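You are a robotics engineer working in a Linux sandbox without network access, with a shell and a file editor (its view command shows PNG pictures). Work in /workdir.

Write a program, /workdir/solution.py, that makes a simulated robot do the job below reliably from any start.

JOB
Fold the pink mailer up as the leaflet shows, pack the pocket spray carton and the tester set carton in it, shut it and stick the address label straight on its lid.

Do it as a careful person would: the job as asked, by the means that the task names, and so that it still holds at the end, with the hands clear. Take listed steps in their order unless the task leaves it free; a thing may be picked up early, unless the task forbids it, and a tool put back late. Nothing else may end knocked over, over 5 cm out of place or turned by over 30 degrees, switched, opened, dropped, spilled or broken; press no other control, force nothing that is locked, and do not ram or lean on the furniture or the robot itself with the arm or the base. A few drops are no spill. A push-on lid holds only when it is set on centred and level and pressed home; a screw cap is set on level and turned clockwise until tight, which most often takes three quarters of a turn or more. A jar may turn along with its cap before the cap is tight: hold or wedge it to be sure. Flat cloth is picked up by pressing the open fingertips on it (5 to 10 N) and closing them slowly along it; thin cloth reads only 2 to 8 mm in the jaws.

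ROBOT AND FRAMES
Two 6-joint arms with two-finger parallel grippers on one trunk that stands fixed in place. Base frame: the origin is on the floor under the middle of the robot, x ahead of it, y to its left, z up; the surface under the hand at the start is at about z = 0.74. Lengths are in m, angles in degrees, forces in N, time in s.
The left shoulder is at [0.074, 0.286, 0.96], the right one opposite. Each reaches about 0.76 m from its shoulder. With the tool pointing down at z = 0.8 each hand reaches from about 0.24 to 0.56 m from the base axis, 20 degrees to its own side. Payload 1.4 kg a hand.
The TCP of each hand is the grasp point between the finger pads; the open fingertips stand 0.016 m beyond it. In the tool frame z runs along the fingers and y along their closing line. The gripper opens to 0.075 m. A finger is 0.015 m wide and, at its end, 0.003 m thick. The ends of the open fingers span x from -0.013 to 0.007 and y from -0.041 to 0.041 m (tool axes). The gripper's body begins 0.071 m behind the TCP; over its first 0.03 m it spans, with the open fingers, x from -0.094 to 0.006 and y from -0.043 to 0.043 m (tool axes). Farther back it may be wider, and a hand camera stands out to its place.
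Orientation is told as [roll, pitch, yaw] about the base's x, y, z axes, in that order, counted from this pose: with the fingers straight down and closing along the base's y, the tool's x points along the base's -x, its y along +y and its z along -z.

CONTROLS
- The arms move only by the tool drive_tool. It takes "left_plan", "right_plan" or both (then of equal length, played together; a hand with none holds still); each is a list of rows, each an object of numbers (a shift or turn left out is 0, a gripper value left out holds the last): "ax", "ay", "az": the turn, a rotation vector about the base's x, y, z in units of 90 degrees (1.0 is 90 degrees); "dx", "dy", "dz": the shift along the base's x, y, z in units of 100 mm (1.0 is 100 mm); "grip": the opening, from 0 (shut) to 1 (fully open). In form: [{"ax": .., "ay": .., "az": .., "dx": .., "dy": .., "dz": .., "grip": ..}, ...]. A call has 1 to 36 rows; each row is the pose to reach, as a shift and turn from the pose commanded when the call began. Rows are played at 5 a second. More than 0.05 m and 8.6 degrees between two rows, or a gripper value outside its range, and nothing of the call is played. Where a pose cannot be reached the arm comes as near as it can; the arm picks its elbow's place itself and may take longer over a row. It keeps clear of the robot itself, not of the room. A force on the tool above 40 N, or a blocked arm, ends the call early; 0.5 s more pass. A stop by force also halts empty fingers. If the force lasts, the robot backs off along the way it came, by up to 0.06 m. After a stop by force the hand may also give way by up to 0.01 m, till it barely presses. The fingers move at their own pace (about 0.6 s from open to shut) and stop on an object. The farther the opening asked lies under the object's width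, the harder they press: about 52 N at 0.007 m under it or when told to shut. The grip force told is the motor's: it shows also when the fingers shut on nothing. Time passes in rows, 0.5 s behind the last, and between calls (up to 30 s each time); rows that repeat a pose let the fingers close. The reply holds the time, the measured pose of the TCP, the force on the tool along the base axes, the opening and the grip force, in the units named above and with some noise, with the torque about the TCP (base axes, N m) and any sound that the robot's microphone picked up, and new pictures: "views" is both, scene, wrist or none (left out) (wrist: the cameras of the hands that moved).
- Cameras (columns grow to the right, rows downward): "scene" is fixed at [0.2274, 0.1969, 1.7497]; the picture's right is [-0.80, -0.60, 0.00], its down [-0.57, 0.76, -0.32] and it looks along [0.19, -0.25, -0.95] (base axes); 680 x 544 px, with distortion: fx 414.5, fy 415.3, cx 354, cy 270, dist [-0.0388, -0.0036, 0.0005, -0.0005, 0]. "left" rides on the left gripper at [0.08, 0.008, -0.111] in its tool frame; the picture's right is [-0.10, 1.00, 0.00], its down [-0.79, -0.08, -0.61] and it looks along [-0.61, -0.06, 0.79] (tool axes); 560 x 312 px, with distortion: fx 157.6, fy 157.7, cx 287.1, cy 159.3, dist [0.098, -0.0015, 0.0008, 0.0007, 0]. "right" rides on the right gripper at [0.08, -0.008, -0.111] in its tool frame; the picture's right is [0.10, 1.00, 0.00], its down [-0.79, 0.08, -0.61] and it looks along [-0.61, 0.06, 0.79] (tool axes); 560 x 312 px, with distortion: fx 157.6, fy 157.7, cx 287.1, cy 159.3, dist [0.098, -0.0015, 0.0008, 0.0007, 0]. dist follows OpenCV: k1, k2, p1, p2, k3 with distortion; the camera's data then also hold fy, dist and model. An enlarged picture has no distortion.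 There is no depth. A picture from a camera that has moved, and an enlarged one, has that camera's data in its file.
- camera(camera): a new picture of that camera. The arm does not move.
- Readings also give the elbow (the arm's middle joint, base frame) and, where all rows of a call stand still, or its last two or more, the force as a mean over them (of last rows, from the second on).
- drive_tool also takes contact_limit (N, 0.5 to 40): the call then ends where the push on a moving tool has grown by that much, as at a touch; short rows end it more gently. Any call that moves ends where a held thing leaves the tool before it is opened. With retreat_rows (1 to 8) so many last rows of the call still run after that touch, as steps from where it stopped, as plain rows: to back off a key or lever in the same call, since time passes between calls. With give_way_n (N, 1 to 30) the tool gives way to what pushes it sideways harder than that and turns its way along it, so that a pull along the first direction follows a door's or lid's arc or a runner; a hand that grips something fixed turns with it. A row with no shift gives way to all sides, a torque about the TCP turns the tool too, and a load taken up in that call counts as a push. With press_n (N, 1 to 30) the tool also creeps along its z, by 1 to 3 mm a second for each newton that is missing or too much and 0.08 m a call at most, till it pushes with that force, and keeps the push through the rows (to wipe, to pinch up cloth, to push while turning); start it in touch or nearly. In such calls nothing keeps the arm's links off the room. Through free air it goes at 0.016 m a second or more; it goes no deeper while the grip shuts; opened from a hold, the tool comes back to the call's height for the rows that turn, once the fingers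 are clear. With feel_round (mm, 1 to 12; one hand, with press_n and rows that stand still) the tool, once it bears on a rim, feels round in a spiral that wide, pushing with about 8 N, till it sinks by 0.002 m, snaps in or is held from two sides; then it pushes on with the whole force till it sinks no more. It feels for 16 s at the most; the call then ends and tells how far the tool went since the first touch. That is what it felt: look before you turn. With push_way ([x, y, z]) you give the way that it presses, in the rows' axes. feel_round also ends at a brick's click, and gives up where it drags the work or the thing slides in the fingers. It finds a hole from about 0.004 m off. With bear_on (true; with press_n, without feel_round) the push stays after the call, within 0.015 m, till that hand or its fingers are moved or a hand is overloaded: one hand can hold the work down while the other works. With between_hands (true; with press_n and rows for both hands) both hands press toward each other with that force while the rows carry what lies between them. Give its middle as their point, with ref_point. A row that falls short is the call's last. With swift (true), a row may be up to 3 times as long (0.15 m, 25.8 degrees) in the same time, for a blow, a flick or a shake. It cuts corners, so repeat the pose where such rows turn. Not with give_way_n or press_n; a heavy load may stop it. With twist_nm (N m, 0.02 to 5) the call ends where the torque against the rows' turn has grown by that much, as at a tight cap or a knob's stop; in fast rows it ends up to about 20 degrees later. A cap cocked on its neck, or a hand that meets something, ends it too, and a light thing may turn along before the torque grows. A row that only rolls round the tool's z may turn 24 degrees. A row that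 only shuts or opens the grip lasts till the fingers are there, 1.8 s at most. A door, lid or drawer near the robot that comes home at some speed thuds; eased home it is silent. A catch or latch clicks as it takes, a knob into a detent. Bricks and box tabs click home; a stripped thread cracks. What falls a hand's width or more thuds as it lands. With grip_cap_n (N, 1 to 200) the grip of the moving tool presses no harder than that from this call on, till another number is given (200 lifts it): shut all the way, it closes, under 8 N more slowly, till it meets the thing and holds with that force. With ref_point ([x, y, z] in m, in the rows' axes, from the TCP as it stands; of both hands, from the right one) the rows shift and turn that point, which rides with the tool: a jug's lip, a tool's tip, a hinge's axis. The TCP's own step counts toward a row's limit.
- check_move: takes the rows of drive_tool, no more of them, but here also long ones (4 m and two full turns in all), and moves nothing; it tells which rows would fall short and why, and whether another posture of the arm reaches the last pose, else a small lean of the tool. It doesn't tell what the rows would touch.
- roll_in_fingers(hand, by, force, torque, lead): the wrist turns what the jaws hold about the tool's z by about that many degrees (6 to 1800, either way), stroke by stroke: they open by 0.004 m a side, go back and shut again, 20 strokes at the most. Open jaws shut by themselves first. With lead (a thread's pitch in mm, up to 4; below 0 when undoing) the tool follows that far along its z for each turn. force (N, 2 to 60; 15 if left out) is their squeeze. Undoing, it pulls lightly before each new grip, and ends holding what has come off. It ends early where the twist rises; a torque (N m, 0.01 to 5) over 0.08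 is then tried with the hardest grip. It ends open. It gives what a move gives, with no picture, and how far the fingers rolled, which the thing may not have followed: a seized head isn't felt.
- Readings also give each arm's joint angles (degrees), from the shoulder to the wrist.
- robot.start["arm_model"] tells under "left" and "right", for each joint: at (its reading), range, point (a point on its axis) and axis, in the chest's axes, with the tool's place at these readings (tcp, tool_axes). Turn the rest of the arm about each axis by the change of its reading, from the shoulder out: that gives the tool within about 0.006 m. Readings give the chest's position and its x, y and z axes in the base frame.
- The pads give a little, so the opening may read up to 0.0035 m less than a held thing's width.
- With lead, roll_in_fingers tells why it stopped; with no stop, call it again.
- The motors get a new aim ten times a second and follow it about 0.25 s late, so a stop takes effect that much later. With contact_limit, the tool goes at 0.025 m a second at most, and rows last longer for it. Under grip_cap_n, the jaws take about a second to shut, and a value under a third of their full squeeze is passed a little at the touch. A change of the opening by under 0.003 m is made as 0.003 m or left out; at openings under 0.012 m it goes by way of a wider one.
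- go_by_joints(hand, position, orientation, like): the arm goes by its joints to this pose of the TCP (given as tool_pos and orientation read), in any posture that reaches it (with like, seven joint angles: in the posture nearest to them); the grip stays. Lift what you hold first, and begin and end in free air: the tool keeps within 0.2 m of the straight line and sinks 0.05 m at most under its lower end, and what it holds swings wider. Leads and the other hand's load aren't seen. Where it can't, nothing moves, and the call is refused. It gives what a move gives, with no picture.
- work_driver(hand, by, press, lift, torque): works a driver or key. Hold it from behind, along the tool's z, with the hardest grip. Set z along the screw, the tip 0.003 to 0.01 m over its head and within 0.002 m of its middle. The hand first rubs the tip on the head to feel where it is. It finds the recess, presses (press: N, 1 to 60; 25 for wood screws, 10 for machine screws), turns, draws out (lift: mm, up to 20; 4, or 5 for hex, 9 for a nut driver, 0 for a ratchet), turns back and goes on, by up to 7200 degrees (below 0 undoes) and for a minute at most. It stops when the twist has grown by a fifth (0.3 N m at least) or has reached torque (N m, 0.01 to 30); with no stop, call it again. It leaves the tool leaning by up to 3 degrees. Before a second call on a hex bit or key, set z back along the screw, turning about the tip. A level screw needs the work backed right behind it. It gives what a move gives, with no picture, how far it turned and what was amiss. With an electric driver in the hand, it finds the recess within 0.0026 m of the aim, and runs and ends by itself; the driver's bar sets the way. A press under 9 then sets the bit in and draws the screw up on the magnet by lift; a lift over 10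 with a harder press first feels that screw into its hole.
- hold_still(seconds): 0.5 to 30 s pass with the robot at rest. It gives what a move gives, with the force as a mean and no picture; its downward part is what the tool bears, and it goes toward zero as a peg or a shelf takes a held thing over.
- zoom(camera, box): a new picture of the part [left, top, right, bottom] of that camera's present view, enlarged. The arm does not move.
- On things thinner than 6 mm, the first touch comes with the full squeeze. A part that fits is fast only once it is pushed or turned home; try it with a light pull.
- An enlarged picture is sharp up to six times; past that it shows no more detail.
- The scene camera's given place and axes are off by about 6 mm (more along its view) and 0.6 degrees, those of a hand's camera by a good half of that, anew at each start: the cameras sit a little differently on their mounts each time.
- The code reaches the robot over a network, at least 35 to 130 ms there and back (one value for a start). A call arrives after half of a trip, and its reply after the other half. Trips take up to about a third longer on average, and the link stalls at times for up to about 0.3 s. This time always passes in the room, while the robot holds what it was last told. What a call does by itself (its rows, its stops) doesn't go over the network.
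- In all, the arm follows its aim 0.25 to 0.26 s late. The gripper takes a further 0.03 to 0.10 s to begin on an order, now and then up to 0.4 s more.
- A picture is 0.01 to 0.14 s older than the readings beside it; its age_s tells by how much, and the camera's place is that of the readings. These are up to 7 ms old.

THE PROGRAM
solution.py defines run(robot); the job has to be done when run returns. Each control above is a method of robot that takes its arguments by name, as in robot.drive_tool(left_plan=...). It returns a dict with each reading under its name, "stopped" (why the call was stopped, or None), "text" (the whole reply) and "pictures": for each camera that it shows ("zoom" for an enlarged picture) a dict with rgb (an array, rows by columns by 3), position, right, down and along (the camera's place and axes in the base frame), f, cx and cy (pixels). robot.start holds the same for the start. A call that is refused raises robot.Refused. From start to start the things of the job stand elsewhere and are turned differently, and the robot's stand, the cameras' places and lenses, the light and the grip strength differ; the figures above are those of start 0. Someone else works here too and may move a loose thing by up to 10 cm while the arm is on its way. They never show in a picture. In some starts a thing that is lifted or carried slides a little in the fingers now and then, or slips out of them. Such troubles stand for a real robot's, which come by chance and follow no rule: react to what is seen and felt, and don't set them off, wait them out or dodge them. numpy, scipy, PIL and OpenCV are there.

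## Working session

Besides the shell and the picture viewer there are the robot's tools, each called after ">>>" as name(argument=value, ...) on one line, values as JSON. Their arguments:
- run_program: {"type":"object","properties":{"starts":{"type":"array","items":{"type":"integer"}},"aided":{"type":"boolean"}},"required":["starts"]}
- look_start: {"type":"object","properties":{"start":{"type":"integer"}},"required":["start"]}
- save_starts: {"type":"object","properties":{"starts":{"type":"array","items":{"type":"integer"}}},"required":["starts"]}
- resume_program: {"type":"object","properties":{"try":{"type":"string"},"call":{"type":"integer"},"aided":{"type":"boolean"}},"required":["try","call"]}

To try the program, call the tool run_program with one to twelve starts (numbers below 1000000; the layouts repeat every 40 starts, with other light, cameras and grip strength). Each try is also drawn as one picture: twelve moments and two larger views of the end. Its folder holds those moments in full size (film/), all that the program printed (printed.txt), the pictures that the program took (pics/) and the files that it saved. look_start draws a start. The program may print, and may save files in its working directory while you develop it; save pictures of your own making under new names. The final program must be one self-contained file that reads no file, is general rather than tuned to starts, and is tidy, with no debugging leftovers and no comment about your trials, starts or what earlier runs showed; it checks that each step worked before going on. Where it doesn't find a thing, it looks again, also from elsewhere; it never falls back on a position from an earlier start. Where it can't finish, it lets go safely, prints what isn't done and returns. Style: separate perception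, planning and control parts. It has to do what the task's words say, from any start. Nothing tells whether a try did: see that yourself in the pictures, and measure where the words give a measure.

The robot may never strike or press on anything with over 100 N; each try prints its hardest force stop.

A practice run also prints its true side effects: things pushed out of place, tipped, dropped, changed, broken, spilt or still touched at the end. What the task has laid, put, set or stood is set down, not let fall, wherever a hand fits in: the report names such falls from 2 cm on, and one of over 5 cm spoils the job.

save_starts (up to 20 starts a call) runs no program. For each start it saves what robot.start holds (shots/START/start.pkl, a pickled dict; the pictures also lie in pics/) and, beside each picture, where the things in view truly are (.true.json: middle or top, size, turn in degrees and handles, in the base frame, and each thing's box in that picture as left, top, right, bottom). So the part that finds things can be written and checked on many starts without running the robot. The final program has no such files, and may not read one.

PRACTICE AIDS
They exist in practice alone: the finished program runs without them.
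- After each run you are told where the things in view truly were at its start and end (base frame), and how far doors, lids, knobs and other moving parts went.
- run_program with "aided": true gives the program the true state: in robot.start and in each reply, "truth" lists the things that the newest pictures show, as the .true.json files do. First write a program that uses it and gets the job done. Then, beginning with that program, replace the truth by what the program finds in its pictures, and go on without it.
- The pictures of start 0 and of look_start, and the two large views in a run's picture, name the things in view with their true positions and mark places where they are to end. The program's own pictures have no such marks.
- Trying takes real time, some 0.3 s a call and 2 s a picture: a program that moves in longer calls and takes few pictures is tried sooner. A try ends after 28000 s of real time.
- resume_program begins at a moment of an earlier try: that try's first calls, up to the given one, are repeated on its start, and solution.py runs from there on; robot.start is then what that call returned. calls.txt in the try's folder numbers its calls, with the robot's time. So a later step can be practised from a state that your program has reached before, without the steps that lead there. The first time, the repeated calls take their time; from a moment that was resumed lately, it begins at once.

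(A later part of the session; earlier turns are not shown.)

```bash
cd /workdir; wc -l src/*.py dev/*.py; cat dev/ed.py; cat dev/x1.py; cat dev/mk.py
```

```text
   193 src/a_base.py
   134 src/b_arm.py
   504 src/c_see.py
   101 src/e_plan.py
   336 src/f_moves.py
   229 src/f_places.py
   224 src/g_ctrl.py
   101 src/h_job.py
   186 src/i_eyes.py
   389 src/j_steps.py
    14 src/k_run.py
    35 dev/dry.py
    25 dev/e1.py
    18 dev/e2.py
     9 dev/ed.py
     3 dev/env.py
   192 dev/harness.py
     8 dev/lay.py
    97 dev/lib0.py
    10 dev/mk.py
    12 dev/mont.py
    33 dev/off.py
    20 dev/rect.py
    23 dev/state.py
    20 dev/vb.py
    26 dev/vb2.py
     3 dev/x1.py
    10 dev/x2.py
    24 dev/x3.py
     5 dev/x4.py
     5 dev/x5.py
    27 dev/x6.py
    32 dev/x7.py
  3048 total
def sub(f,a,b):
    f='/workdir/src/'+f if '/' not in f else f
    s=open(f).read(); assert s.count(a)==1,(f,a,s.count(a)); open(f,'w').write(s.replace(a,b))
def cut(f,a,b,new=''):
    """replace from marker a up to marker b (None: end of file)"""
    f='/workdir/src/'+f if '/' not in f else f
    s=open(f).read(); assert s.count(a)==1,(f,a,s.count(a)); i=s.index(a); j=len(s) if b is None else s.index(b,i+1)
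    open(f,'w').write(s[:i]+new+s[j:])
def add(f,new): open('/workdir/src/'+f,'a').write(new)
def run(robot):
    job = begin(robot); watch(job); phases(job); snap(job, size=110)
    if 'address label' in SEEN: log(str(SEEN['address label']))
"""mk.py experiment.py [run/state]: build a practice solution.py"""
import sys, glob, pickle, base64
src = ''.join(open(f).read() for f in sorted(glob.glob('/workdir/src/*.py')))
src += open('/workdir/dev/harness.py').read()
if len(sys.argv) > 2:
    raw = open(f'/workdir/runs/{sys.argv[2]}.pkl', 'rb').read(); print('resume at call', pickle.loads(raw)['call'])
    src += f'import base64\nSTATE = pickle.loads(base64.b64decode({base64.b64encode(raw)!r}))\n'
else: src += 'STATE = None\n'
src += open(sys.argv[1]).read()
compile(src, 'solution.py', 'exec'); open('/workdir/solution.py', 'w').write(src)
```

```bash
cd /workdir; cat src/g_ctrl.py src/h_job.py
```

```text
# ============================================================== control

ROWS_PER_SECOND = 5
ROWS_PER_CALL = 36
JOINT_STIFFNESS = vec(80, 80, 80, 10, 10, 10)
JOINT_FRICTION = vec(0.3, 0.5, 0.35, 0.25, 0.15, 0.08)
UNSEEN_GIVE = 0.1
MOST_GIVE = 15
TURN_SPEED = 36
SHORTFALL = 0.035
NO_BALLS = np.zeros((0, 4))


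class Arm:
    """One arm: what its motors read, what it was told, and how far both are from the truth."""

    def __init__(self, hand):
        self.hand = hand
        self.offsets = np.zeros(6)
        self.mount = np.zeros(6)
        self.sag = np.zeros(6)
        self.cargo = NO_BALLS
        self.reading = self.gap = self.command = self.aim = None

    def balls(self, gap):
        """The balls in tool axes that fill the hand and what it carries."""
        return np.vstack([hand_balls(gap), self.cargo])

    def update(self, reply):
        hand = self.hand
        angles = Rotation.from_euler('xyz', reply[hand + '_orientation'], degrees=True)
        self.reading = pose(vec(*reply[hand + '_tool_pos']) * 1000, angles.as_matrix() @ DOWN)
        self.gap = reply[hand + '_finger_gap'] * 1000

    def relax(self):
        """Take the measured pose as the commanded one, as the robot does after a stop."""
        self.command = self.reading
        self.aim = Stop(self.tool, self.aim.gap if self.aim else min(self.gap, FULL_GAP))

    def recalibrate(self, offsets, mount):
        self.offsets, self.mount = offsets, mount
        self.aim = Stop(self.shifted(self.command, offsets - self.sag), self.aim.gap)

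    def learn_sag(self, rate=0.6):
        """In free air, what the joints lag behind their aim is made up for from now on."""
        if joint_room(self.hand, self.reading) > 2:
            self.sag = np.clip(self.sag + rate * self.give, -2, 2)

    def shifted(self, tool, offsets):
        joints = joints_for(self.hand, tool)
        return tool_pose(self.hand, joints + offsets) @ inverse(tool_pose(self.hand, joints)) @ tool

    @property
    def give(self):
        """How far the joints lie behind their command because of a load."""
        return joints_for(self.hand, self.command) - joints_for(self.hand, self.reading) - self.sag

    @property
    def tool(self):
        return self.shifted(self.reading, self.offsets - UNSEEN_GIVE * self.give)

    @property
    def tip(self):
        return apply(self.tool, TIP)

    @property
    def lag(self):
        """How far the fingertips are from where they were sent."""
        return apply(self.aim.tool, TIP) - self.tip

    @property
    def load(self):
        """The force that the fingertips exert, from how far the soft joints give way."""
        torques = JOINT_STIFFNESS * np.radians(self.give)
        slopes = tip_slopes(self.hand, joints_for(self.hand, self.reading)) / JOINT_FRICTION
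        return np.linalg.lstsq(slopes.T, torques / JOINT_FRICTION, rcond=None)[0]

    def push_for(self, shift):
        """The added force that moves the fingertips by `shift` under an unchanged load."""
        slopes = tip_slopes(self.hand, joints_for(self.hand, self.reading))
        return np.linalg.solve(slopes / JOINT_STIFFNESS @ slopes.T, shift / 1000)

    def command_for(self, stop):
        give = 0
        if stop.push.any():
            slopes = tip_slopes(self.hand, joints_for(self.hand, stop.tool))
            give = np.degrees(stop.push @ slopes / JOINT_STIFFNESS) * (1 + UNSEEN_GIVE)
            give /= max(1, np.linalg.norm(give) / MOST_GIVE)
        return self.shifted(stop.tool, give + self.sag - self.offsets)

    def legs(self, stops, least=None):
        """For each stop, the stops that lead there, one for each row and no fewer than `least` says."""
        here, legs = self.aim, []
        for stop, fewest in zip(stops, least or [1] * len(stops)):
            rows = []
            there = stop.but(tool=here.tool if stop.tool is None else stop.tool,
                             gap=here.gap if stop.gap is None else stop.gap)
            start, end = apply(here.tool, TIP), apply(there.tool, TIP)
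            swing = turn_of(there.tool[:3, :3] @ here.tool[:3, :3].T)
            first, last = self.command_for(here), self.command_for(there)
            count = int(np.ceil(max(
                ROWS_PER_SECOND * np.linalg.norm(end - start) / there.speed,
                ROWS_PER_SECOND * np.linalg.norm(swing) / TURN_SPEED,
                np.linalg.norm(there.push - here.push) / 3,
                np.linalg.norm((last - first)[:3, 3]) / 42,
                np.linalg.norm(turn_of(last[:3, :3] @ first[:3, :3].T)) / 7.8, fewest) - 0.01))
            for part in np.arange(1, count + 1) / count:
                rows.append(Stop(
                    tip_at(start + (end - start) * part, turn(swing * part) @ here.tool[:3, :3]),
                    here.gap + (there.gap - here.gap) * part,
                    here.push + (there.push - here.push) * part))
            legs.append(rows + rows[-1:] * round(there.rest * ROWS_PER_SECOND))
            here = there
        return legs

    def plan(self, rows):
        """The rows as drive_tool takes them."""
        keys = ('dx', 'dy', 'dz', 'ax', 'ay', 'az', 'grip')
        plan = []
        for row in rows:
            command = self.command_for(row)
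            plan.append(dict(zip(keys, map(float, (
                *(command - self.command)[:3, 3] / 100,
                *turn_of(command[:3, :3] @ self.command[:3, :3].T) / 90,
                np.clip(row.gap / FULL_GAP, 0, 1))))))
        return plan


class Rig:
    """Both arms and the cameras, in true millimetres."""

    def __init__(self, robot):
        self.robot = robot
        self.arms = {hand: Arm(hand) for hand in HANDS}
        self.scene_place = vec(*robot.start['pictures']['scene']['position']) * 1000
        self.scene_error = np.eye(4)
        self.gains = {camera: white_balance(picture['rgb'])
                      for camera, picture in robot.start['pictures'].items()}
        self.heard = ''
        self.take(robot.start)
        for arm in self.arms.values():
            arm.relax()

    def __getitem__(self, hand):
        return self.arms[hand]

    def take(self, reply):
        for hand, arm in self.arms.items():
            if hand + '_tool_pos' in reply:
                arm.update(reply)
        self.heard += reply['text']
        return reply

    def move(self, ways, in_step=False, resumes=6, **options):
        """Play each hand's stops, `in_step` stop by stop; False if that was cut short."""
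        least = None
        if in_step:
            least = [max(map(len, pair)) for pair in zip(*(self[hand].legs(ways[hand]) for hand in HANDS))]
        rows = {hand: sum(self[hand].legs(stops, least), []) for hand, stops in ways.items()}
        count = max(map(len, rows.values()))
        rows = {hand: way + way[-1:] * (count - len(way)) for hand, way in rows.items()}
        for first in range(0, count, ROWS_PER_CALL):
            plans = {hand + '_plan': self[hand].plan(way[first:first + ROWS_PER_CALL])
                     for hand, way in rows.items()}
            try:
                reply = self.take(self.robot.drive_tool(**plans, **options))
            except self.robot.Refused:
                return False
            text, stopped = reply['text'], reply['stopped']
            cut = re.search(r'(?:stopped in|the arm can:) row (\d+)', stopped or text)
            played = min(count, first + (int(cut[1]) if cut else ROWS_PER_CALL))
            for hand, way in rows.items():
                self[hand].aim, self[hand].command = way[played - 1], self[hand].command_for(way[played - 1])
            if cut or stopped:
                rest = {hand: rows.get(hand, [])[played:] or [arm.aim] for hand, arm in self.arms.items()}
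                for hand, arm in self.arms.items():
                    if stopped or hand + ' hand out of reach' in text:
                        arm.relax()
                short = max(map(float, re.findall(r'short by ([\d.]+) m', text)), default=0)
                if not stopped and played == count:
                    return short < SHORTFALL
                harmless = 'held thing left' in stopped if stopped else short < SHORTFALL
                return harmless and resumes > 0 and self.move(rest, resumes=resumes - 1, **options)
        return True

    def can_follow(self, hand, stops):
        """Whether the robot would let the hand go through these stops."""
        picked = stops[::-(len(stops) // ROWS_PER_CALL + 1)][::-1]
        with suppress(self.robot.Refused):
            return 'fall short' not in self.robot.check_move(**{hand + '_plan': self[hand].plan(picked)})['text']

    def wait(self, seconds):
        self.take(self.robot.hold_still(seconds=seconds))

    def view(self, camera, box=None):
        """A new picture, placed where its camera truly is as far as that is known."""
        if box is None:
            picture = self.robot.camera(camera=camera)['pictures'][camera]
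        else:
            picture = self.robot.zoom(camera=camera, box=[int(b) for b in box])['pictures']['zoom']
        return self.placed(camera, picture)

    def placed(self, camera, picture):
        view = View(picture, self.gains[camera])
        if camera == 'scene':
            view.frame = self.scene_error @ view.told
        else:
            arm = self[camera]
            view.hand, view.reading, view.gap = camera, arm.reading, arm.gap
            view.frame = camera_place(view, arm.tool, arm.mount)
        for hand, arm in self.arms.items():
            centres, radii = arm_balls(hand, arm.tool[None], arm.balls(arm.gap))
            view.hide_behind(centres[0], radii)
        return view

    def place_again(self, view):
        """Put an earlier picture where the newest calibration says that it was taken."""
        if view.hand:
            arm = self[view.hand]
            view.frame = camera_place(view, arm.shifted(view.reading, arm.offsets), arm.mount)
        else:
            view.frame = self.scene_error @ view.told


# ============================================================== control: the job

PARKED = vec(-40, 5, 98, 72, 90, 0)
FULL_GRIP = 200


class Hands:
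    """Moves of the two hands about the mailer and the other things."""

    def __init__(self, robot):
        self.rig = Rig(robot)
        self.base = None
        self.folds = {}
        self.table = None
        self.places = {}
        self.holds = {}

    def move(self, ways, **options):
        require(self.rig.move(ways, **options), 'a hand was stopped on its way')

    def go(self, hand, *stops, **options):
        self.move({hand: list(stops)}, **options)

    def obstacles(self, *left_out):
        blocks = [thing_block(name, place) for name, place in self.places.items() if name not in left_out]
        return blocks + [self.table] * (self.table is not None)

    def room(self, hand, gap=FULL_GAP):
        other = self.rig[OTHER[hand]]
        blocks = [TABLE_TOP, *self.obstacles()]
        if self.base is not None:
            blocks += mailer_blocks(self.base, self.folds)
        return Room(hand, self.rig[hand].balls(gap), blocks, arm_balls(
            other.hand, other.aim.tool[None], np.vstack([GUARD_BALL, hand_balls(other.gap)])))

    def travel(self, hand, goal):
        """Through free air to a stop."""
        arm = self.rig[hand]
        gap = arm.aim.gap if goal.gap is None or len(arm.cargo) else goal.gap
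        room = self.room(hand, max(gap, arm.gap))
        options = []
        for path in plan_travel(room, arm.aim.tool, goal.tool)[:5]:
            gaps = np.interp(range(len(path)), (len(path) * 0.3, len(path) * 0.7), (arm.aim.gap, gap))
            options.append([Stop(tool, opening, speed=190) for tool, opening in zip(path, gaps)]
                           + [Stop(goal.tool, gap)])
        self.go(hand, *next((way for way in options if self.rig.can_follow(hand, way)), options[0]))
        arm.learn_sag()

    def park(self, *hands):
        for hand in hands:
            self.let_go(hand)
            goal = tool_pose(hand, PARKED)
            if np.linalg.norm((self.rig[hand].aim.tool - goal)[:3, 3]) > 5:
                self.travel(hand, Stop(goal))

    def play(self, hand, way, **options):
        self.go(hand, *(stop.placed(self.base) for stop in way), **options)

    def work(self, hand, way, **options):
        """Go to the start of a way that is given in the mailer's axes and follow it."""
        self.travel(hand, way[0].placed(self.base))
        self.play(hand, way[1:], **options)

    def back_off(self, hand, shift):
        """Ease the push, then draw back."""
        here = Stop(self.rig[hand].tool)
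        self.go(hand, here, here.moved(shift))

    def let_go(self, hand):
        """Free the mailer from a hand that pinches it or presses on it."""
        if hand in self.holds:
            place, way_back = self.holds.pop(hand)
            here = Stop(self.rig[hand].tool)
            self.go(hand, here, *[here.but(gap=44, rest=0.4)] * (place in GRIPS),
                    here.moved(self.base[:3, :3] @ way_back, speed=100))

    def stand_clear(self):
        """Take the load off both hands, free them and park them."""
        for hand in HANDS:
            arm = self.rig[hand]
            arm.cargo = NO_BALLS
            with suppress(Failure):
                self.go(hand, Stop(arm.tool), grip_cap_n=FULL_GRIP)
                if hand not in self.holds and self.room(hand, arm.gap).clearances(arm.tool[None]).min() < 5:
                    self.go(hand, Stop(gap=min(arm.gap + 14, FULL_GAP), rest=0.4))
                    self.back_off(hand, UP * 15 - arm.tool[:3, 2] * 50)
        for hand in HANDS:
            with suppress(Failure):
                self.park(hand)

    def insist(self, step, *details, tries=3):
        """Do a step, which checks its own result, until it has worked."""
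        for attempt in range(1, tries + 1):
            try:
                return step(*details)
            except Failure:
                if attempt == tries:
                    raise
                self.stand_clear()
```

```bash
cd /workdir; cat src/i_eyes.py src/k_run.py
```

```text
# ============================================================== control: looking

FINGERTIP_BOX = (200, 100, 380, 200)
HIGH_LOOKS = [(170, 0, 10, 0), (70, 15, 10, -60)]
CLOSE_LOOKS = [(50, 0, 10, 0), (50, 45, 10, 0), (60, 15, 25, 20), (60, 10, 0, -70), (110, 10, 5, 0)]
SEARCH_SPOTS = [(480, 60), (480, 300), (330, 330), (600, 200)]


class Eyes(Hands):
    """Looking for things, and finding out how far the robot is from what it reads."""

    def __init__(self, robot):
        super().__init__(robot)
        self.survey = Survey(self.rig)
        self.overviews = [self.rig.placed(*entry) for entry in robot.start['pictures'].items()]

    def look_from(self, hand, spot, height, inward, forward, yaw):
        rotation = lean(hand, inward, forward, yaw)
        tool = tip_at(spot + UP * height - rotation[:, 2] * (1, 1, 0) * 40, rotation)
        self.travel(hand, Stop(within_reach(hand, tool), FULL_GAP))
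        return self.rig.view(hand)

    def find(self, shape, yaws, hands, height=TABLE):
        """Search the whole table, in more and more pictures until the thing is there."""
        views = self.overviews
        for hand, (x, y) in [(None, (0, 0))] + [(hand, spot) for spot in SEARCH_SPOTS for hand in hands]:
            if hand:
                views = [self.look_from(hand, vec(x, SIDE[hand] * y, TABLE), 200, 0, 12, 0)]
                self.park(hand)
            rough, score = search(views, shape, yaws, height=height)
            if score > 0.5:
                return refine(views, shape, rough)[0]
        raise Failure(f'the {shape.colour} thing is nowhere to be seen')

    def blank_from_above(self):
        """Where the scene camera sees the flat blank with both hands out of the way, or None."""
        self.park(*HANDS)
        self.overviews.append(self.rig.view('scene'))
        rough, score = search(self.overviews[-1:], MAILER, range(0, 360, 6))
        return refine(self.overviews[-1:], MAILER, rough)[0] if score > 0.45 else None

    def calibrate(self, looks):
        """Picture the flat blank from the scene camera and from several poses of each hand."""
        survey, rough = self.survey, looks is HIGH_LOOKS
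        before = self.blank_from_above()
        self.base = self.find(MAILER, range(0, 360, 6), HANDS) if before is None else before
        survey.blank_lies_at(self.base)
        rim = MAILER.points('outline', self.base, {})
        survey.add_picture(self.rig.view('scene', self.overviews[-1].box_round(rim)), True)
        for hand in HANDS:
            used = 0
            for k, look in enumerate(looks):
                view = self.look_from(hand, apply(survey.blank, (0, 20, 0)), *look)
                used += survey.add_picture(view, rough)
                if rough:
                    self.overviews.append(view)
                elif k % 3 == 0:
                    survey.add_fingertips(self.rig.view(hand, FINGERTIP_BOX))
                survey.settle()
            self.park(hand)
            require(used >= len(looks) / 2, f'the {hand} camera does not make out the blank')
        self.base, after = survey.blank, self.blank_from_above()
        if after is not None and apart(after, self.base) > 8:
            survey.forget_placing()
            raise Failure('the blank was moved')

    def find_thing(self, name):
        if name == 'label':
            self.places[name] = self.find(SHAPES[name], range(-180, 0, 9), ['right'], TABLE + FEEDER[2])
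        else:
            self.places[name] = self.find(SHAPES[name], range(0, 180, 9), ['left'])

    def find_things(self):
        for view in self.overviews:
            self.rig.place_again(view)
        for name in SHAPES:
            self.find_thing(name)
        self.table = Table(self.overviews, self.obstacles() + mailer_blocks(self.base, {}))

    def loose_folds(self):
        """The creases that may have sprung a little, with the degrees by which they may be off."""
        boxed = self.folds.get('inner-', 0) > 80
        return {'lid' if boxed else 'back': 3, **{name: 6 for name in ('tuck', 'wing+', 'wing-') if name in self.folds}}

    def view_of(self, hand, point, *lean_of_hand):
        self.let_go(hand)
        self.travel(hand, Stop(plan_look(self.room(hand), point, *lean_of_hand), FULL_GAP))
        return self.rig.view(hand)

    def mailer_view(self, camera, height=20):
        if camera in HANDS:
            aside = vec(-55 * abs(self.base[0, 0]), SIDE[camera] * 50, height)
            return self.view_of(camera, self.base[:3, 3] + aside, 35)
        self.park(*HANDS)
        surroundings = apply(self.base, np.c_[arc((0, 0), 250, 0, 330, 12), np.zeros(12)])
        return self.rig.view('scene', self.rig.view('scene').box_round(surroundings))

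    def spot_mailer(self, views):
        found = locate(views, MAILER, self.base, self.folds, self.loose_folds())
        if found:
            self.base, self.folds = found
        return bool(found)

    def look(self, hand):
        """Find the mailer anew with this hand's camera, if need be with the scene camera's help."""
        if not self.spot_mailer([self.mailer_view(hand)]):
            self.park(hand)
            views = [self.rig.view('scene'), self.look_from(hand, self.base[:3, 3], 300, 20, 12, 0)]
            require(self.spot_mailer(views) and self.spot_mailer([self.mailer_view(hand)]),
                    'the mailer is not where it was')
        return MAILER, self.base, self.folds

    def measure(self, camera, creases, angles, height):
        view = self.mailer_view(camera, height)
        self.base, self.folds = fit_fold(view, self.base, self.folds, self.loose_folds(), creases, angles)

    @contextmanager
    def folding(self, camera, creases, aim, angles, height=20):
        """Whether the moves inside go well or not, the creases that they bend are measured afterwards."""
        try:
            yield
        except Failure:
            self.stand_clear()
        self.folds = {**self.folds, **dict.fromkeys(creases, aim)}
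        self.measure(camera, creases, angles, height)

    def look_at(self, name):
        """Find a carton or the label anew from close by; search the table if it is gone."""
        hand, shape = 'right' if name == 'label' else 'left', SHAPES[name]
        for attempt in range(4):
            place = self.places[name]
            view = self.view_of(hand, place[:3, 3], 10 * attempt)
            view.clear &= 1 - view.cover([apply(panel_frames(self.base, self.folds)['front'], PANELS['front'].outline)])
            found = locate([view], shape, place)
            if found:
                self.places[name] = found[0]
                if apart(found[0], place) < 40:
                    return shape, found[0], {}
            else:
                self.park(hand)
                self.overviews = [self.rig.view('scene')]
                self.find_thing(name)
        raise Failure(f'the {name} cannot be made out')

    def check_cartons(self):
        """Look again at those of the waiting cartons that seem to have been moved."""
        waiting = [name for name in CARTONS if name in self.places]
        views = [self.rig.view('scene')] if waiting else []
        for name in waiting:
            if agreement(views, SHAPES[name], self.places[name]) < -0.2:
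                self.look_at(name)
                self.park('left')

    def look_at_lid(self):
        """Find the label that lies on the shut mailer, and the mailer under it."""
        for inward in (0, 25):
            meant = self.base @ LABEL_SPOT
            views = [self.view_of('right', meant[:3, 3], inward)]
            found = locate(views, SHAPES['label'], meant)
            if found:
                bases = self.base, found[0] @ inverse(LABEL_SPOT)
                self.base = max((refine(views, MAILER, base, self.folds) for base in bases),
                                key=lambda fit: fit[2])[0]
                return SHAPES['label'], found[0], {}
        raise Failure('the label is not seen on the lid')

    def approach(self, hand, sight, way_of, seen=None):
        """Go to the start of a way that is given in a thing's axes, and give the rest of it.

        `sight` looks at the thing, unless it was just `seen`, and again if it seems moved on arrival."""
        before = None
        for _ in range(4):
            shape, place, folds = seen or sight()
            way = [stop.placed(place) for stop in way_of()]
            self.travel(hand, way[0])
            confirmed = before is not None and apart(before, place) < 6
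            if confirmed or not was_moved([self.rig.view(hand)], shape, place, folds):
                return way[1:]
            before, seen = place, None
        raise Failure('a thing does not lie still')

    def approach_mailer(self, hand, way_of, looked=False):
        seen = (MAILER, self.base, self.folds) if looked else None
        return self.approach(hand, lambda: self.look(hand), way_of, seen)


def run(robot):
    job = Job(robot)
    to_do = {'laying out the blank': job.get_ready, 'raising the front and back walls': job.fold_walls,
             'folding the side walls': job.fold_sides, 'packing the cartons': job.pack_cartons,
             'shutting the lid': job.shut, 'sticking on the label': job.label}
    try:
        for name in list(to_do):
            to_do[name]()
            del to_do[name]
    except (Failure, robot.Refused) as trouble:
        print(f'Stopped because {trouble}. Not done: {", ".join(to_do)}.')
    job.stand_clear()
```

```bash
cd /workdir; cat src/j_steps.py
```

```text
# ============================================================== control: the steps

DRAG_FORCE = 13
CARTON_GRIP = 20
DOUBLE_WALL = 9


class Handling(Eyes):
    """Taking hold of the mailer and the cartons and moving them about."""

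    def __init__(self, robot):
        super().__init__(robot)
        self.berth = None

    def strayed(self):
        """Whether the mailer has left the place that it was brought to."""
        return apart(self.base, self.berth) > 30

    def hold(self, hand, place):
        """Pinch the mailer at one of the GRIPS or press on its base, unless the hand does so already."""
        if self.holds.get(hand, [None])[0] == place:
            return

        def way():
            return pinch_way(hand, place, self.folds) if place in GRIPS else hold_down_way(hand)

        self.park(OTHER[hand])
        stops = self.approach_mailer(hand, way)
        self.holds[hand] = place, (way()[0].tool - way()[1].tool)[:3, 3]
        self.go(hand, *stops)
        if place in GRIPS:
            self.require_card(hand)
            if self.strayed():
                self.slide(hand, [self.berth])

    def slide(self, hand, path):
        """Take the pinched mailer through these poses."""
        aim = self.rig[hand].aim
        held = inverse(self.base) @ aim.tool
        self.go(hand, Stop(), *(Stop(base @ held, speed=80) for base in path), Stop(push=aim.push))
        self.base = self.berth = path[-1]
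        self.require_card(hand)

    def require_card(self, hand):
        require(0.6 < self.rig[hand].gap < 5, 'the fingers missed the card')

    def route(self, stage, mover):
        """The path to a better place for a stage, with cartons cleared off it; None if this one will do."""
        self.check_cartons()
        for _ in range(4):
            goal = stage.best_place(self.table, self.places)
            here, there = stage.rating(np.array([self.base, goal]), self.table, self.places)
            path = self.base[None] if here < there + 2.5 else plan_slide(mover, self.base, goal, self.table, self.places)
            swept = np.vstack([stage.swept(path[-1:]), mover.swept(path)])
            blocking = [name for name in CARTONS if name in self.places
                        and in_the_way(name, self.places[name], swept)]
            if not blocking:
                break
            self.insist(self.put_aside, blocking[0], swept)
        return path if len(path) > 1 else None

    def drag(self, path):
        """Press both hands on the flat blank and draw it along as much of a path as they can."""
        tools, pressed = plan_drag(path, self.table, self.obstacles()), UP * -DRAG_FORCE
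        for hand in HANDS:
            self.travel(hand, Stop(pose(UP * 35) @ tools[hand][0], 0))
        if not was_moved([self.rig.view(hand) for hand in HANDS], MAILER, self.base):
            ways = {}
            for hand in HANDS:
                down, steps = Stop(tools[hand][0], speed=LANDING), np.diff(tools[hand][:, :3, 3], axis=0)
                pulls = steps / np.maximum(np.linalg.norm(steps, axis=1, keepdims=True), 3) * DRAG_FORCE / 2
                ways[hand] = [down.moved(UP * 16, speed=80), down, down.but(push=pressed)], [
                    Stop(tool, push=pressed + pull, speed=70) for tool, pull in zip(tools[hand][1:], pulls)]
            self.move({hand: ways[hand][0] for hand in HANDS})
            self.move({hand: ways[hand][1] + [Stop(push=pressed)] for hand in HANDS}, in_step=True)
            self.base = path[len(tools['left']) - 1]
            self.move({hand: [Stop(self.rig[hand].tool), Stop(pose(UP * 40) @ self.rig[hand].tool)]
                       for hand in HANDS})
        self.park('right')
        self.look('left')
        self.park('left')

    def lay_out_blank(self):
        stage, mover = wall_stage(), Stage(LID_LEFT, {}, {}, np.array([(0, 41, 0)]) + BASE_CORNERS / 2)
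        for _ in range(8):
            path = self.route(stage, mover)
            if path is None:
                self.berth = self.base
                return
            self.drag(path)
        raise Failure('the blank does not follow the hands')

    def bring(self, stage, hand, place):
        """Pinch the mailer and slide it to where there is room for a stage."""
        mover = Stage(stage.facing, self.folds, {hand: pinch_way(hand, place, self.folds)[-1:]})
        path = self.route(stage, mover)
        self.berth = self.base
        self.hold(hand, place)
        if path is not None:
            self.slide(hand, path[1:])

    def carton_room(self, name):
        return Room('left', hand_balls(CARTONS[name][1] + 20), self.obstacles(name) + mailer_blocks(self.base, self.folds))

    def draw_nearer(self, name):
        """Press on a carton that lies too far off to be gripped, and pull it towards the arm."""
        top = apply(self.places[name], UP * CARTONS[name][2])
        pull = unit((vec(330, 250, 0) - top) * (1, 1, 0))
        shift = max((pull * length for length in (100, 80, 60, 40)), key=lambda shift: min(10, *(
            block.distance(top + shift) - 55 for block in self.carton_room(name).blocks)))
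        leans = [lean('left', 0, forward, yaw) for forward in (15, 30, 45, 60) for yaw in (0, -30)]
        rotation = max(leans, key=lambda axes: min(10, *(
            joint_room('left', tip_at(top + step, axes)) for step in (0, UP * 14, shift))))
        above, down, pressed = press_on(top, rotation, 7)
        self.travel('left', above.moved(UP * 15))
        self.go('left', above, down, pressed, pressed.moved(shift, push=pressed.push + pull * 3, speed=50),
                Stop(push=pressed.push))
        self.places[name] = pose(shift) @ self.places[name]
        self.back_off('left', UP * 40)

    def has_carton(self, name):
        return abs(self.rig['left'].gap - CARTONS[name][1]) < 6

    def pick_up(self, name, goal_of):
        """Lift a carton by a grip that suits its goal. Gives the tool in its axes, and the goal."""
        def plan():
            return plan_carry(self.carton_room(name), name, self.places[name], goal_of())

        def way():
            ease, held, _ = plan()
            require(ease >= 0, f'the {name} carton cannot be reached')
            grip = Stop(held, CARTONS[name][1] + 20, speed=50)
            return [grip.moved(UP * 35), grip]

        for _ in range(4):
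            if plan()[0] < 0:
                self.draw_nearer(name)
                self.look_at(name)
        grip, = self.approach('left', lambda: self.look_at(name), way, (SHAPES[name], self.places[name], {}))
        self.go('left', grip)
        self.go('left', Stop(gap=0, rest=1.2), grip_cap_n=CARTON_GRIP)
        self.go('left', grip.moved(UP * 25, gap=0))
        return plan()[1:]

    @contextmanager
    def carrying(self, name, held):
        """The moves inside take a lifted carton to its goal, where it is let go; or else it is put back."""
        arm, origin = self.rig['left'], self.places.pop(name)
        arm.cargo = carton_balls(name, held)
        try:
            require(self.has_carton(name), f'the {name} carton slipped from the fingers')
            yield
        except Failure:
            self.places[name] = origin
            if self.has_carton(name):
                above, low = setting_way(origin, held, 25)
                self.travel('left', above)
                self.go('left', low)
            raise
        finally:
            arm.cargo = NO_BALLS
            self.go('left', Stop(gap=CARTONS[name][1] + 5, rest=0.6), grip_cap_n=FULL_GRIP)
            self.back_off('left', (arm.tool @ inverse(held))[:3, 2] * 80)

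    def set_down(self, name, low):
        require(self.has_carton(name), f'the {name} carton slipped from the fingers')
        self.go('left', low)

    def put_aside(self, name, swept):
        self.park('right')
        self.look_at(name)
        spot = plan_parking(self.carton_room(name), name, self.table, self.places, swept)
        held, goal = self.pick_up(name, lambda: spot)
        with self.carrying(name, held):
            above, low = setting_way(pose(UP * 1.5) @ goal, held, 25)
            self.travel('left', above)
            self.set_down(name, low)
            self.places[name] = goal
        self.look_at(name)
        self.park('left')


class Job(Handling):
    """The steps of the leaflet. Each looks at what it has done and fails if that is not right."""

    def __init__(self, robot):
        super().__init__(robot)
        self.label_grip = None

    def raise_back_wall(self):
        flat = self.folds.get('back', 0) < 10
        self.hold('right', 'base')
        if flat and self.strayed():
            self.park('right')
            self.lay_out_blank()
            self.hold('right', 'base')
        self.look('left')
        with self.folding('scene', ['back'], WALLS_UP['back'], range(0, 125, 4)):
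            if flat:
                pinch, swing = prise_way()
                self.work('left', pinch)
                self.require_card('left')
                self.play('left', swing + back_wall_way())
            else:
                self.work('left', back_wall_way())
        require(self.folds['back'] > 70, 'the back wall does not stand')

    def get_under_front_wall(self, under):
        """The left hand tilts the mailer by its lid for the right one, and then holds it down."""
        self.hold('left', 'lid')
        self.look('right')
        self.travel('right', under[0].placed(self.base))
        tilt, standing = tilt_way(self.folds), self.folds['back']
        self.play('left', tilt)
        self.play('right', under[1:])
        self.play('left', tilt[-2:-1])
        self.let_go('left')
        self.folds['back'] = standing - 14
        self.work('left', hold_down_way('left'))
        self.folds['back'] = standing - 4
        self.holds['left'] = 'base', UP * 14

    def raise_front_wall(self):
        under, bend = front_wall_way()
        with self.folding('scene', ['front'], WALLS_UP['front'], range(0, 125, 4)):
            if self.folds.get('front', 0) < 25:
                self.get_under_front_wall(under)
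            else:
                self.hold('left', 'base')
                self.look('right')
                self.work('right', under)
            self.play('right', bend)
        require(self.folds['front'] > 72, 'the front wall does not stand')

    def fold_ear(self, hand, wall):
        ear = f'{wall} ear{MARK[hand]}'
        self.hold(OTHER[hand], 'lid' if (hand, wall) == ('right', 'back') else 'front')
        self.look(hand)
        with self.folding(hand, [ear], 90, range(0, 125, 5)):
            self.work(hand, ear_way(hand, wall))
        require(self.folds[ear] > 65, f'a {wall} ear does not stay in')

    def scoop_side_flap(self, hand):
        """The other hand lifts the mailer, so that this one gets under the flap."""
        holder, (way, lifts) = OTHER[hand], scoop_way(hand)
        held = self.rig[holder].aim
        loose = held.but(push=(0, 0, 0), speed=80)
        self.travel(hand, way[0].placed(self.base))
        self.go(holder, loose, loose.moved(UP * lifts[0]))
        self.play(hand, way[1:2])
        self.move({holder: [loose.moved(UP * lift, speed=200) for lift in lifts[2:]],
                   hand: [stop.placed(self.base).but(speed=200) for stop in way[2:]]}, in_step=True)
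        self.go(holder, loose.but(speed=LANDING), held)
        self.require_card(holder)

    def seat_tab(self, hand):
        """Lean on the inner wall, then free the outer one: the pad drags the tab into its slot."""
        holder, arm = OTHER[hand], self.rig[hand]
        outward = self.base[:3, 0] * -SIDE[hand]
        held, leaning = self.rig[holder].aim, Stop(arm.tool, push=outward * 7.5 + arm.tool[:3, 2] * 6 - UP * 5)
        self.move({hand: [leaning], holder: [Stop(push=outward * -4 - UP * 12)]})
        self.go(hand, leaning.moved(outward * 4 - UP * 2, gap=15, rest=0.8))
        self.move({hand: [Stop(arm.tool)], holder: [held]})
        self.go(hand, Stop(gap=24, rest=0.4))
        self.back_off(hand, arm.tool[:3, 2] * -75)

    def roll_side_wall(self, hand):
        flap = [name + MARK[hand] for name in ('outer', 'top', 'inner')]
        self.hold(OTHER[hand], 'lid' if hand == 'right' else 'front')
        self.look(hand)
        self.rig.heard = ''
        curled = self.folds.get(flap[0], 0) > 20
        *roll, squeeze = roll_way(hand, curled)
        with self.folding(hand, flap, 90, (0, 25, 50, 90)):
            if curled:
                self.work(hand, roll)
            else:
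                self.scoop_side_flap(hand)
                self.play(hand, roll)
            self.play(hand, [squeeze])
            if self.rig[hand].gap > DOUBLE_WALL:
                self.play(hand, [*roll[-2:], squeeze])
            self.seat_tab(hand)
        require(self.folds[flap[0]] > 80, 'a side wall does not stay up')
        self.folds.update(side_folded(hand))

    def lock_side_wall(self, hand):
        if 'click' not in self.rig.heard:
            self.hold(OTHER[hand], 'lid' if hand == 'right' else 'front')
            self.look(hand)
            self.work(hand, click_way(hand))
        require('click' in self.rig.heard, 'a side wall does not lock')
        self.park(hand)

    def pack(self, name):
        self.park('right')
        self.look('left')
        self.look_at(name)
        if not in_tray(name, self.places[name], self.base):
            held, goal = self.pick_up(name, lambda: packed_place(name, self.base))
            goal = inverse(self.base) @ goal
            with self.carrying(name, held):
                self.set_down(name, *self.approach_mailer('left', lambda: setting_way(goal, held, 70), True))
                self.places[name] = self.base @ pose(goal[:3, 3] * (1, 1, 0) + UP * RESTING_HEIGHT[name])
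            self.look_at(name)
        require(in_tray(name, self.places[name], self.base), f'the {name} carton is not in the mailer')
        del self.places[name]

    def fold_wing(self, hand):
        wing = 'wing' + MARK[hand]
        self.hold(OTHER[hand], 'tuck')
        self.look(hand)
        with self.folding(hand, [wing], 100, range(0, 135, 5), 130):
            self.work(hand, wing_way(hand))
        require(self.folds[wing] > 85, 'a wing does not stay in')
        self.park(hand)

    def fold_tuck(self, hand):
        self.hold(hand, 'tuck')
        with self.folding(hand, ['tuck'], 42, range(0, 95, 5), 170):
            self.play(hand, tuck_way(hand))
            del self.holds[hand]
        require(self.folds['tuck'] > 25, 'the tuck flap does not stay bent')

    def shut_lid(self, hand):
        way = self.approach_mailer(hand, lambda: lid_way(hand, self.folds))
        with self.folding(hand, ['lid'], 90, range(0, 95, 5), 50):
            self.go(hand, *way, grip_cap_n=10)
            self.go(hand, Stop(), grip_cap_n=FULL_GRIP)
            self.folds.update(SHUT)
        if self.folds['lid'] < 66:
            self.folds.update({'tuck': 55, 'wing+': 100, 'wing-': 100})
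        require(self.folds['lid'] > 84, 'the lid does not stay shut')
        self.park(hand)

    def take_label(self):
        grip = self.label_grip
        self.look('right')
        self.go('right', *self.approach(
            'right', lambda: self.look_at('label'), lambda: grip.take_way() + grip.peel_way()))

    def lay_label(self):
        arm, way = self.rig['right'], [stop.placed(LABEL_SPOT) for stop in self.label_grip.lay_way()]
        arm.cargo = self.label_grip.label_balls()
        self.go('right', *self.approach_mailer('right', lambda: way, True))
        arm.cargo = NO_BALLS

    def press_label(self):
        self.go('right', *self.approach('right', self.look_at_lid, smooth_way))
        label = self.look_at_lid()[1]
        require(on_lid(inverse(self.base) @ label), 'the label does not lie straight on the lid')

    def get_ready(self):
        self.insist(self.calibrate, HIGH_LOOKS)
        self.find_things()
        self.insist(self.lay_out_blank)
        self.insist(self.calibrate, CLOSE_LOOKS)

    def fold_walls(self):
        self.insist(self.raise_back_wall)
        self.insist(self.raise_front_wall)

    def fold_sides(self):
        for hand in ('right', 'left'):
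            self.insist(self.bring, side_stage(hand), OTHER[hand], 'front')
            self.insist(self.fold_ear, hand, 'front')
            self.insist(self.fold_ear, hand, 'back')
            self.insist(self.roll_side_wall, hand)
            self.insist(self.lock_side_wall, hand)
        self.folds.update(TRAY)

    def pack_cartons(self):
        for name in CARTONS:
            self.insist(self.pack, name, tries=4)

    def shut(self):
        hand, self.label_grip = plan_finish(self.table, self.places['label'])
        self.insist(self.bring, lid_stage(hand, self.label_grip), OTHER[hand], 'tuck')
        self.insist(self.fold_wing, hand)
        self.insist(self.fold_wing, OTHER[hand])
        self.insist(self.fold_tuck, hand)
        self.insist(self.shut_lid, hand)

    def label(self):
        self.insist(self.take_label)
        self.insist(self.lay_label, tries=1)
        self.insist(self.press_label, tries=2)
```

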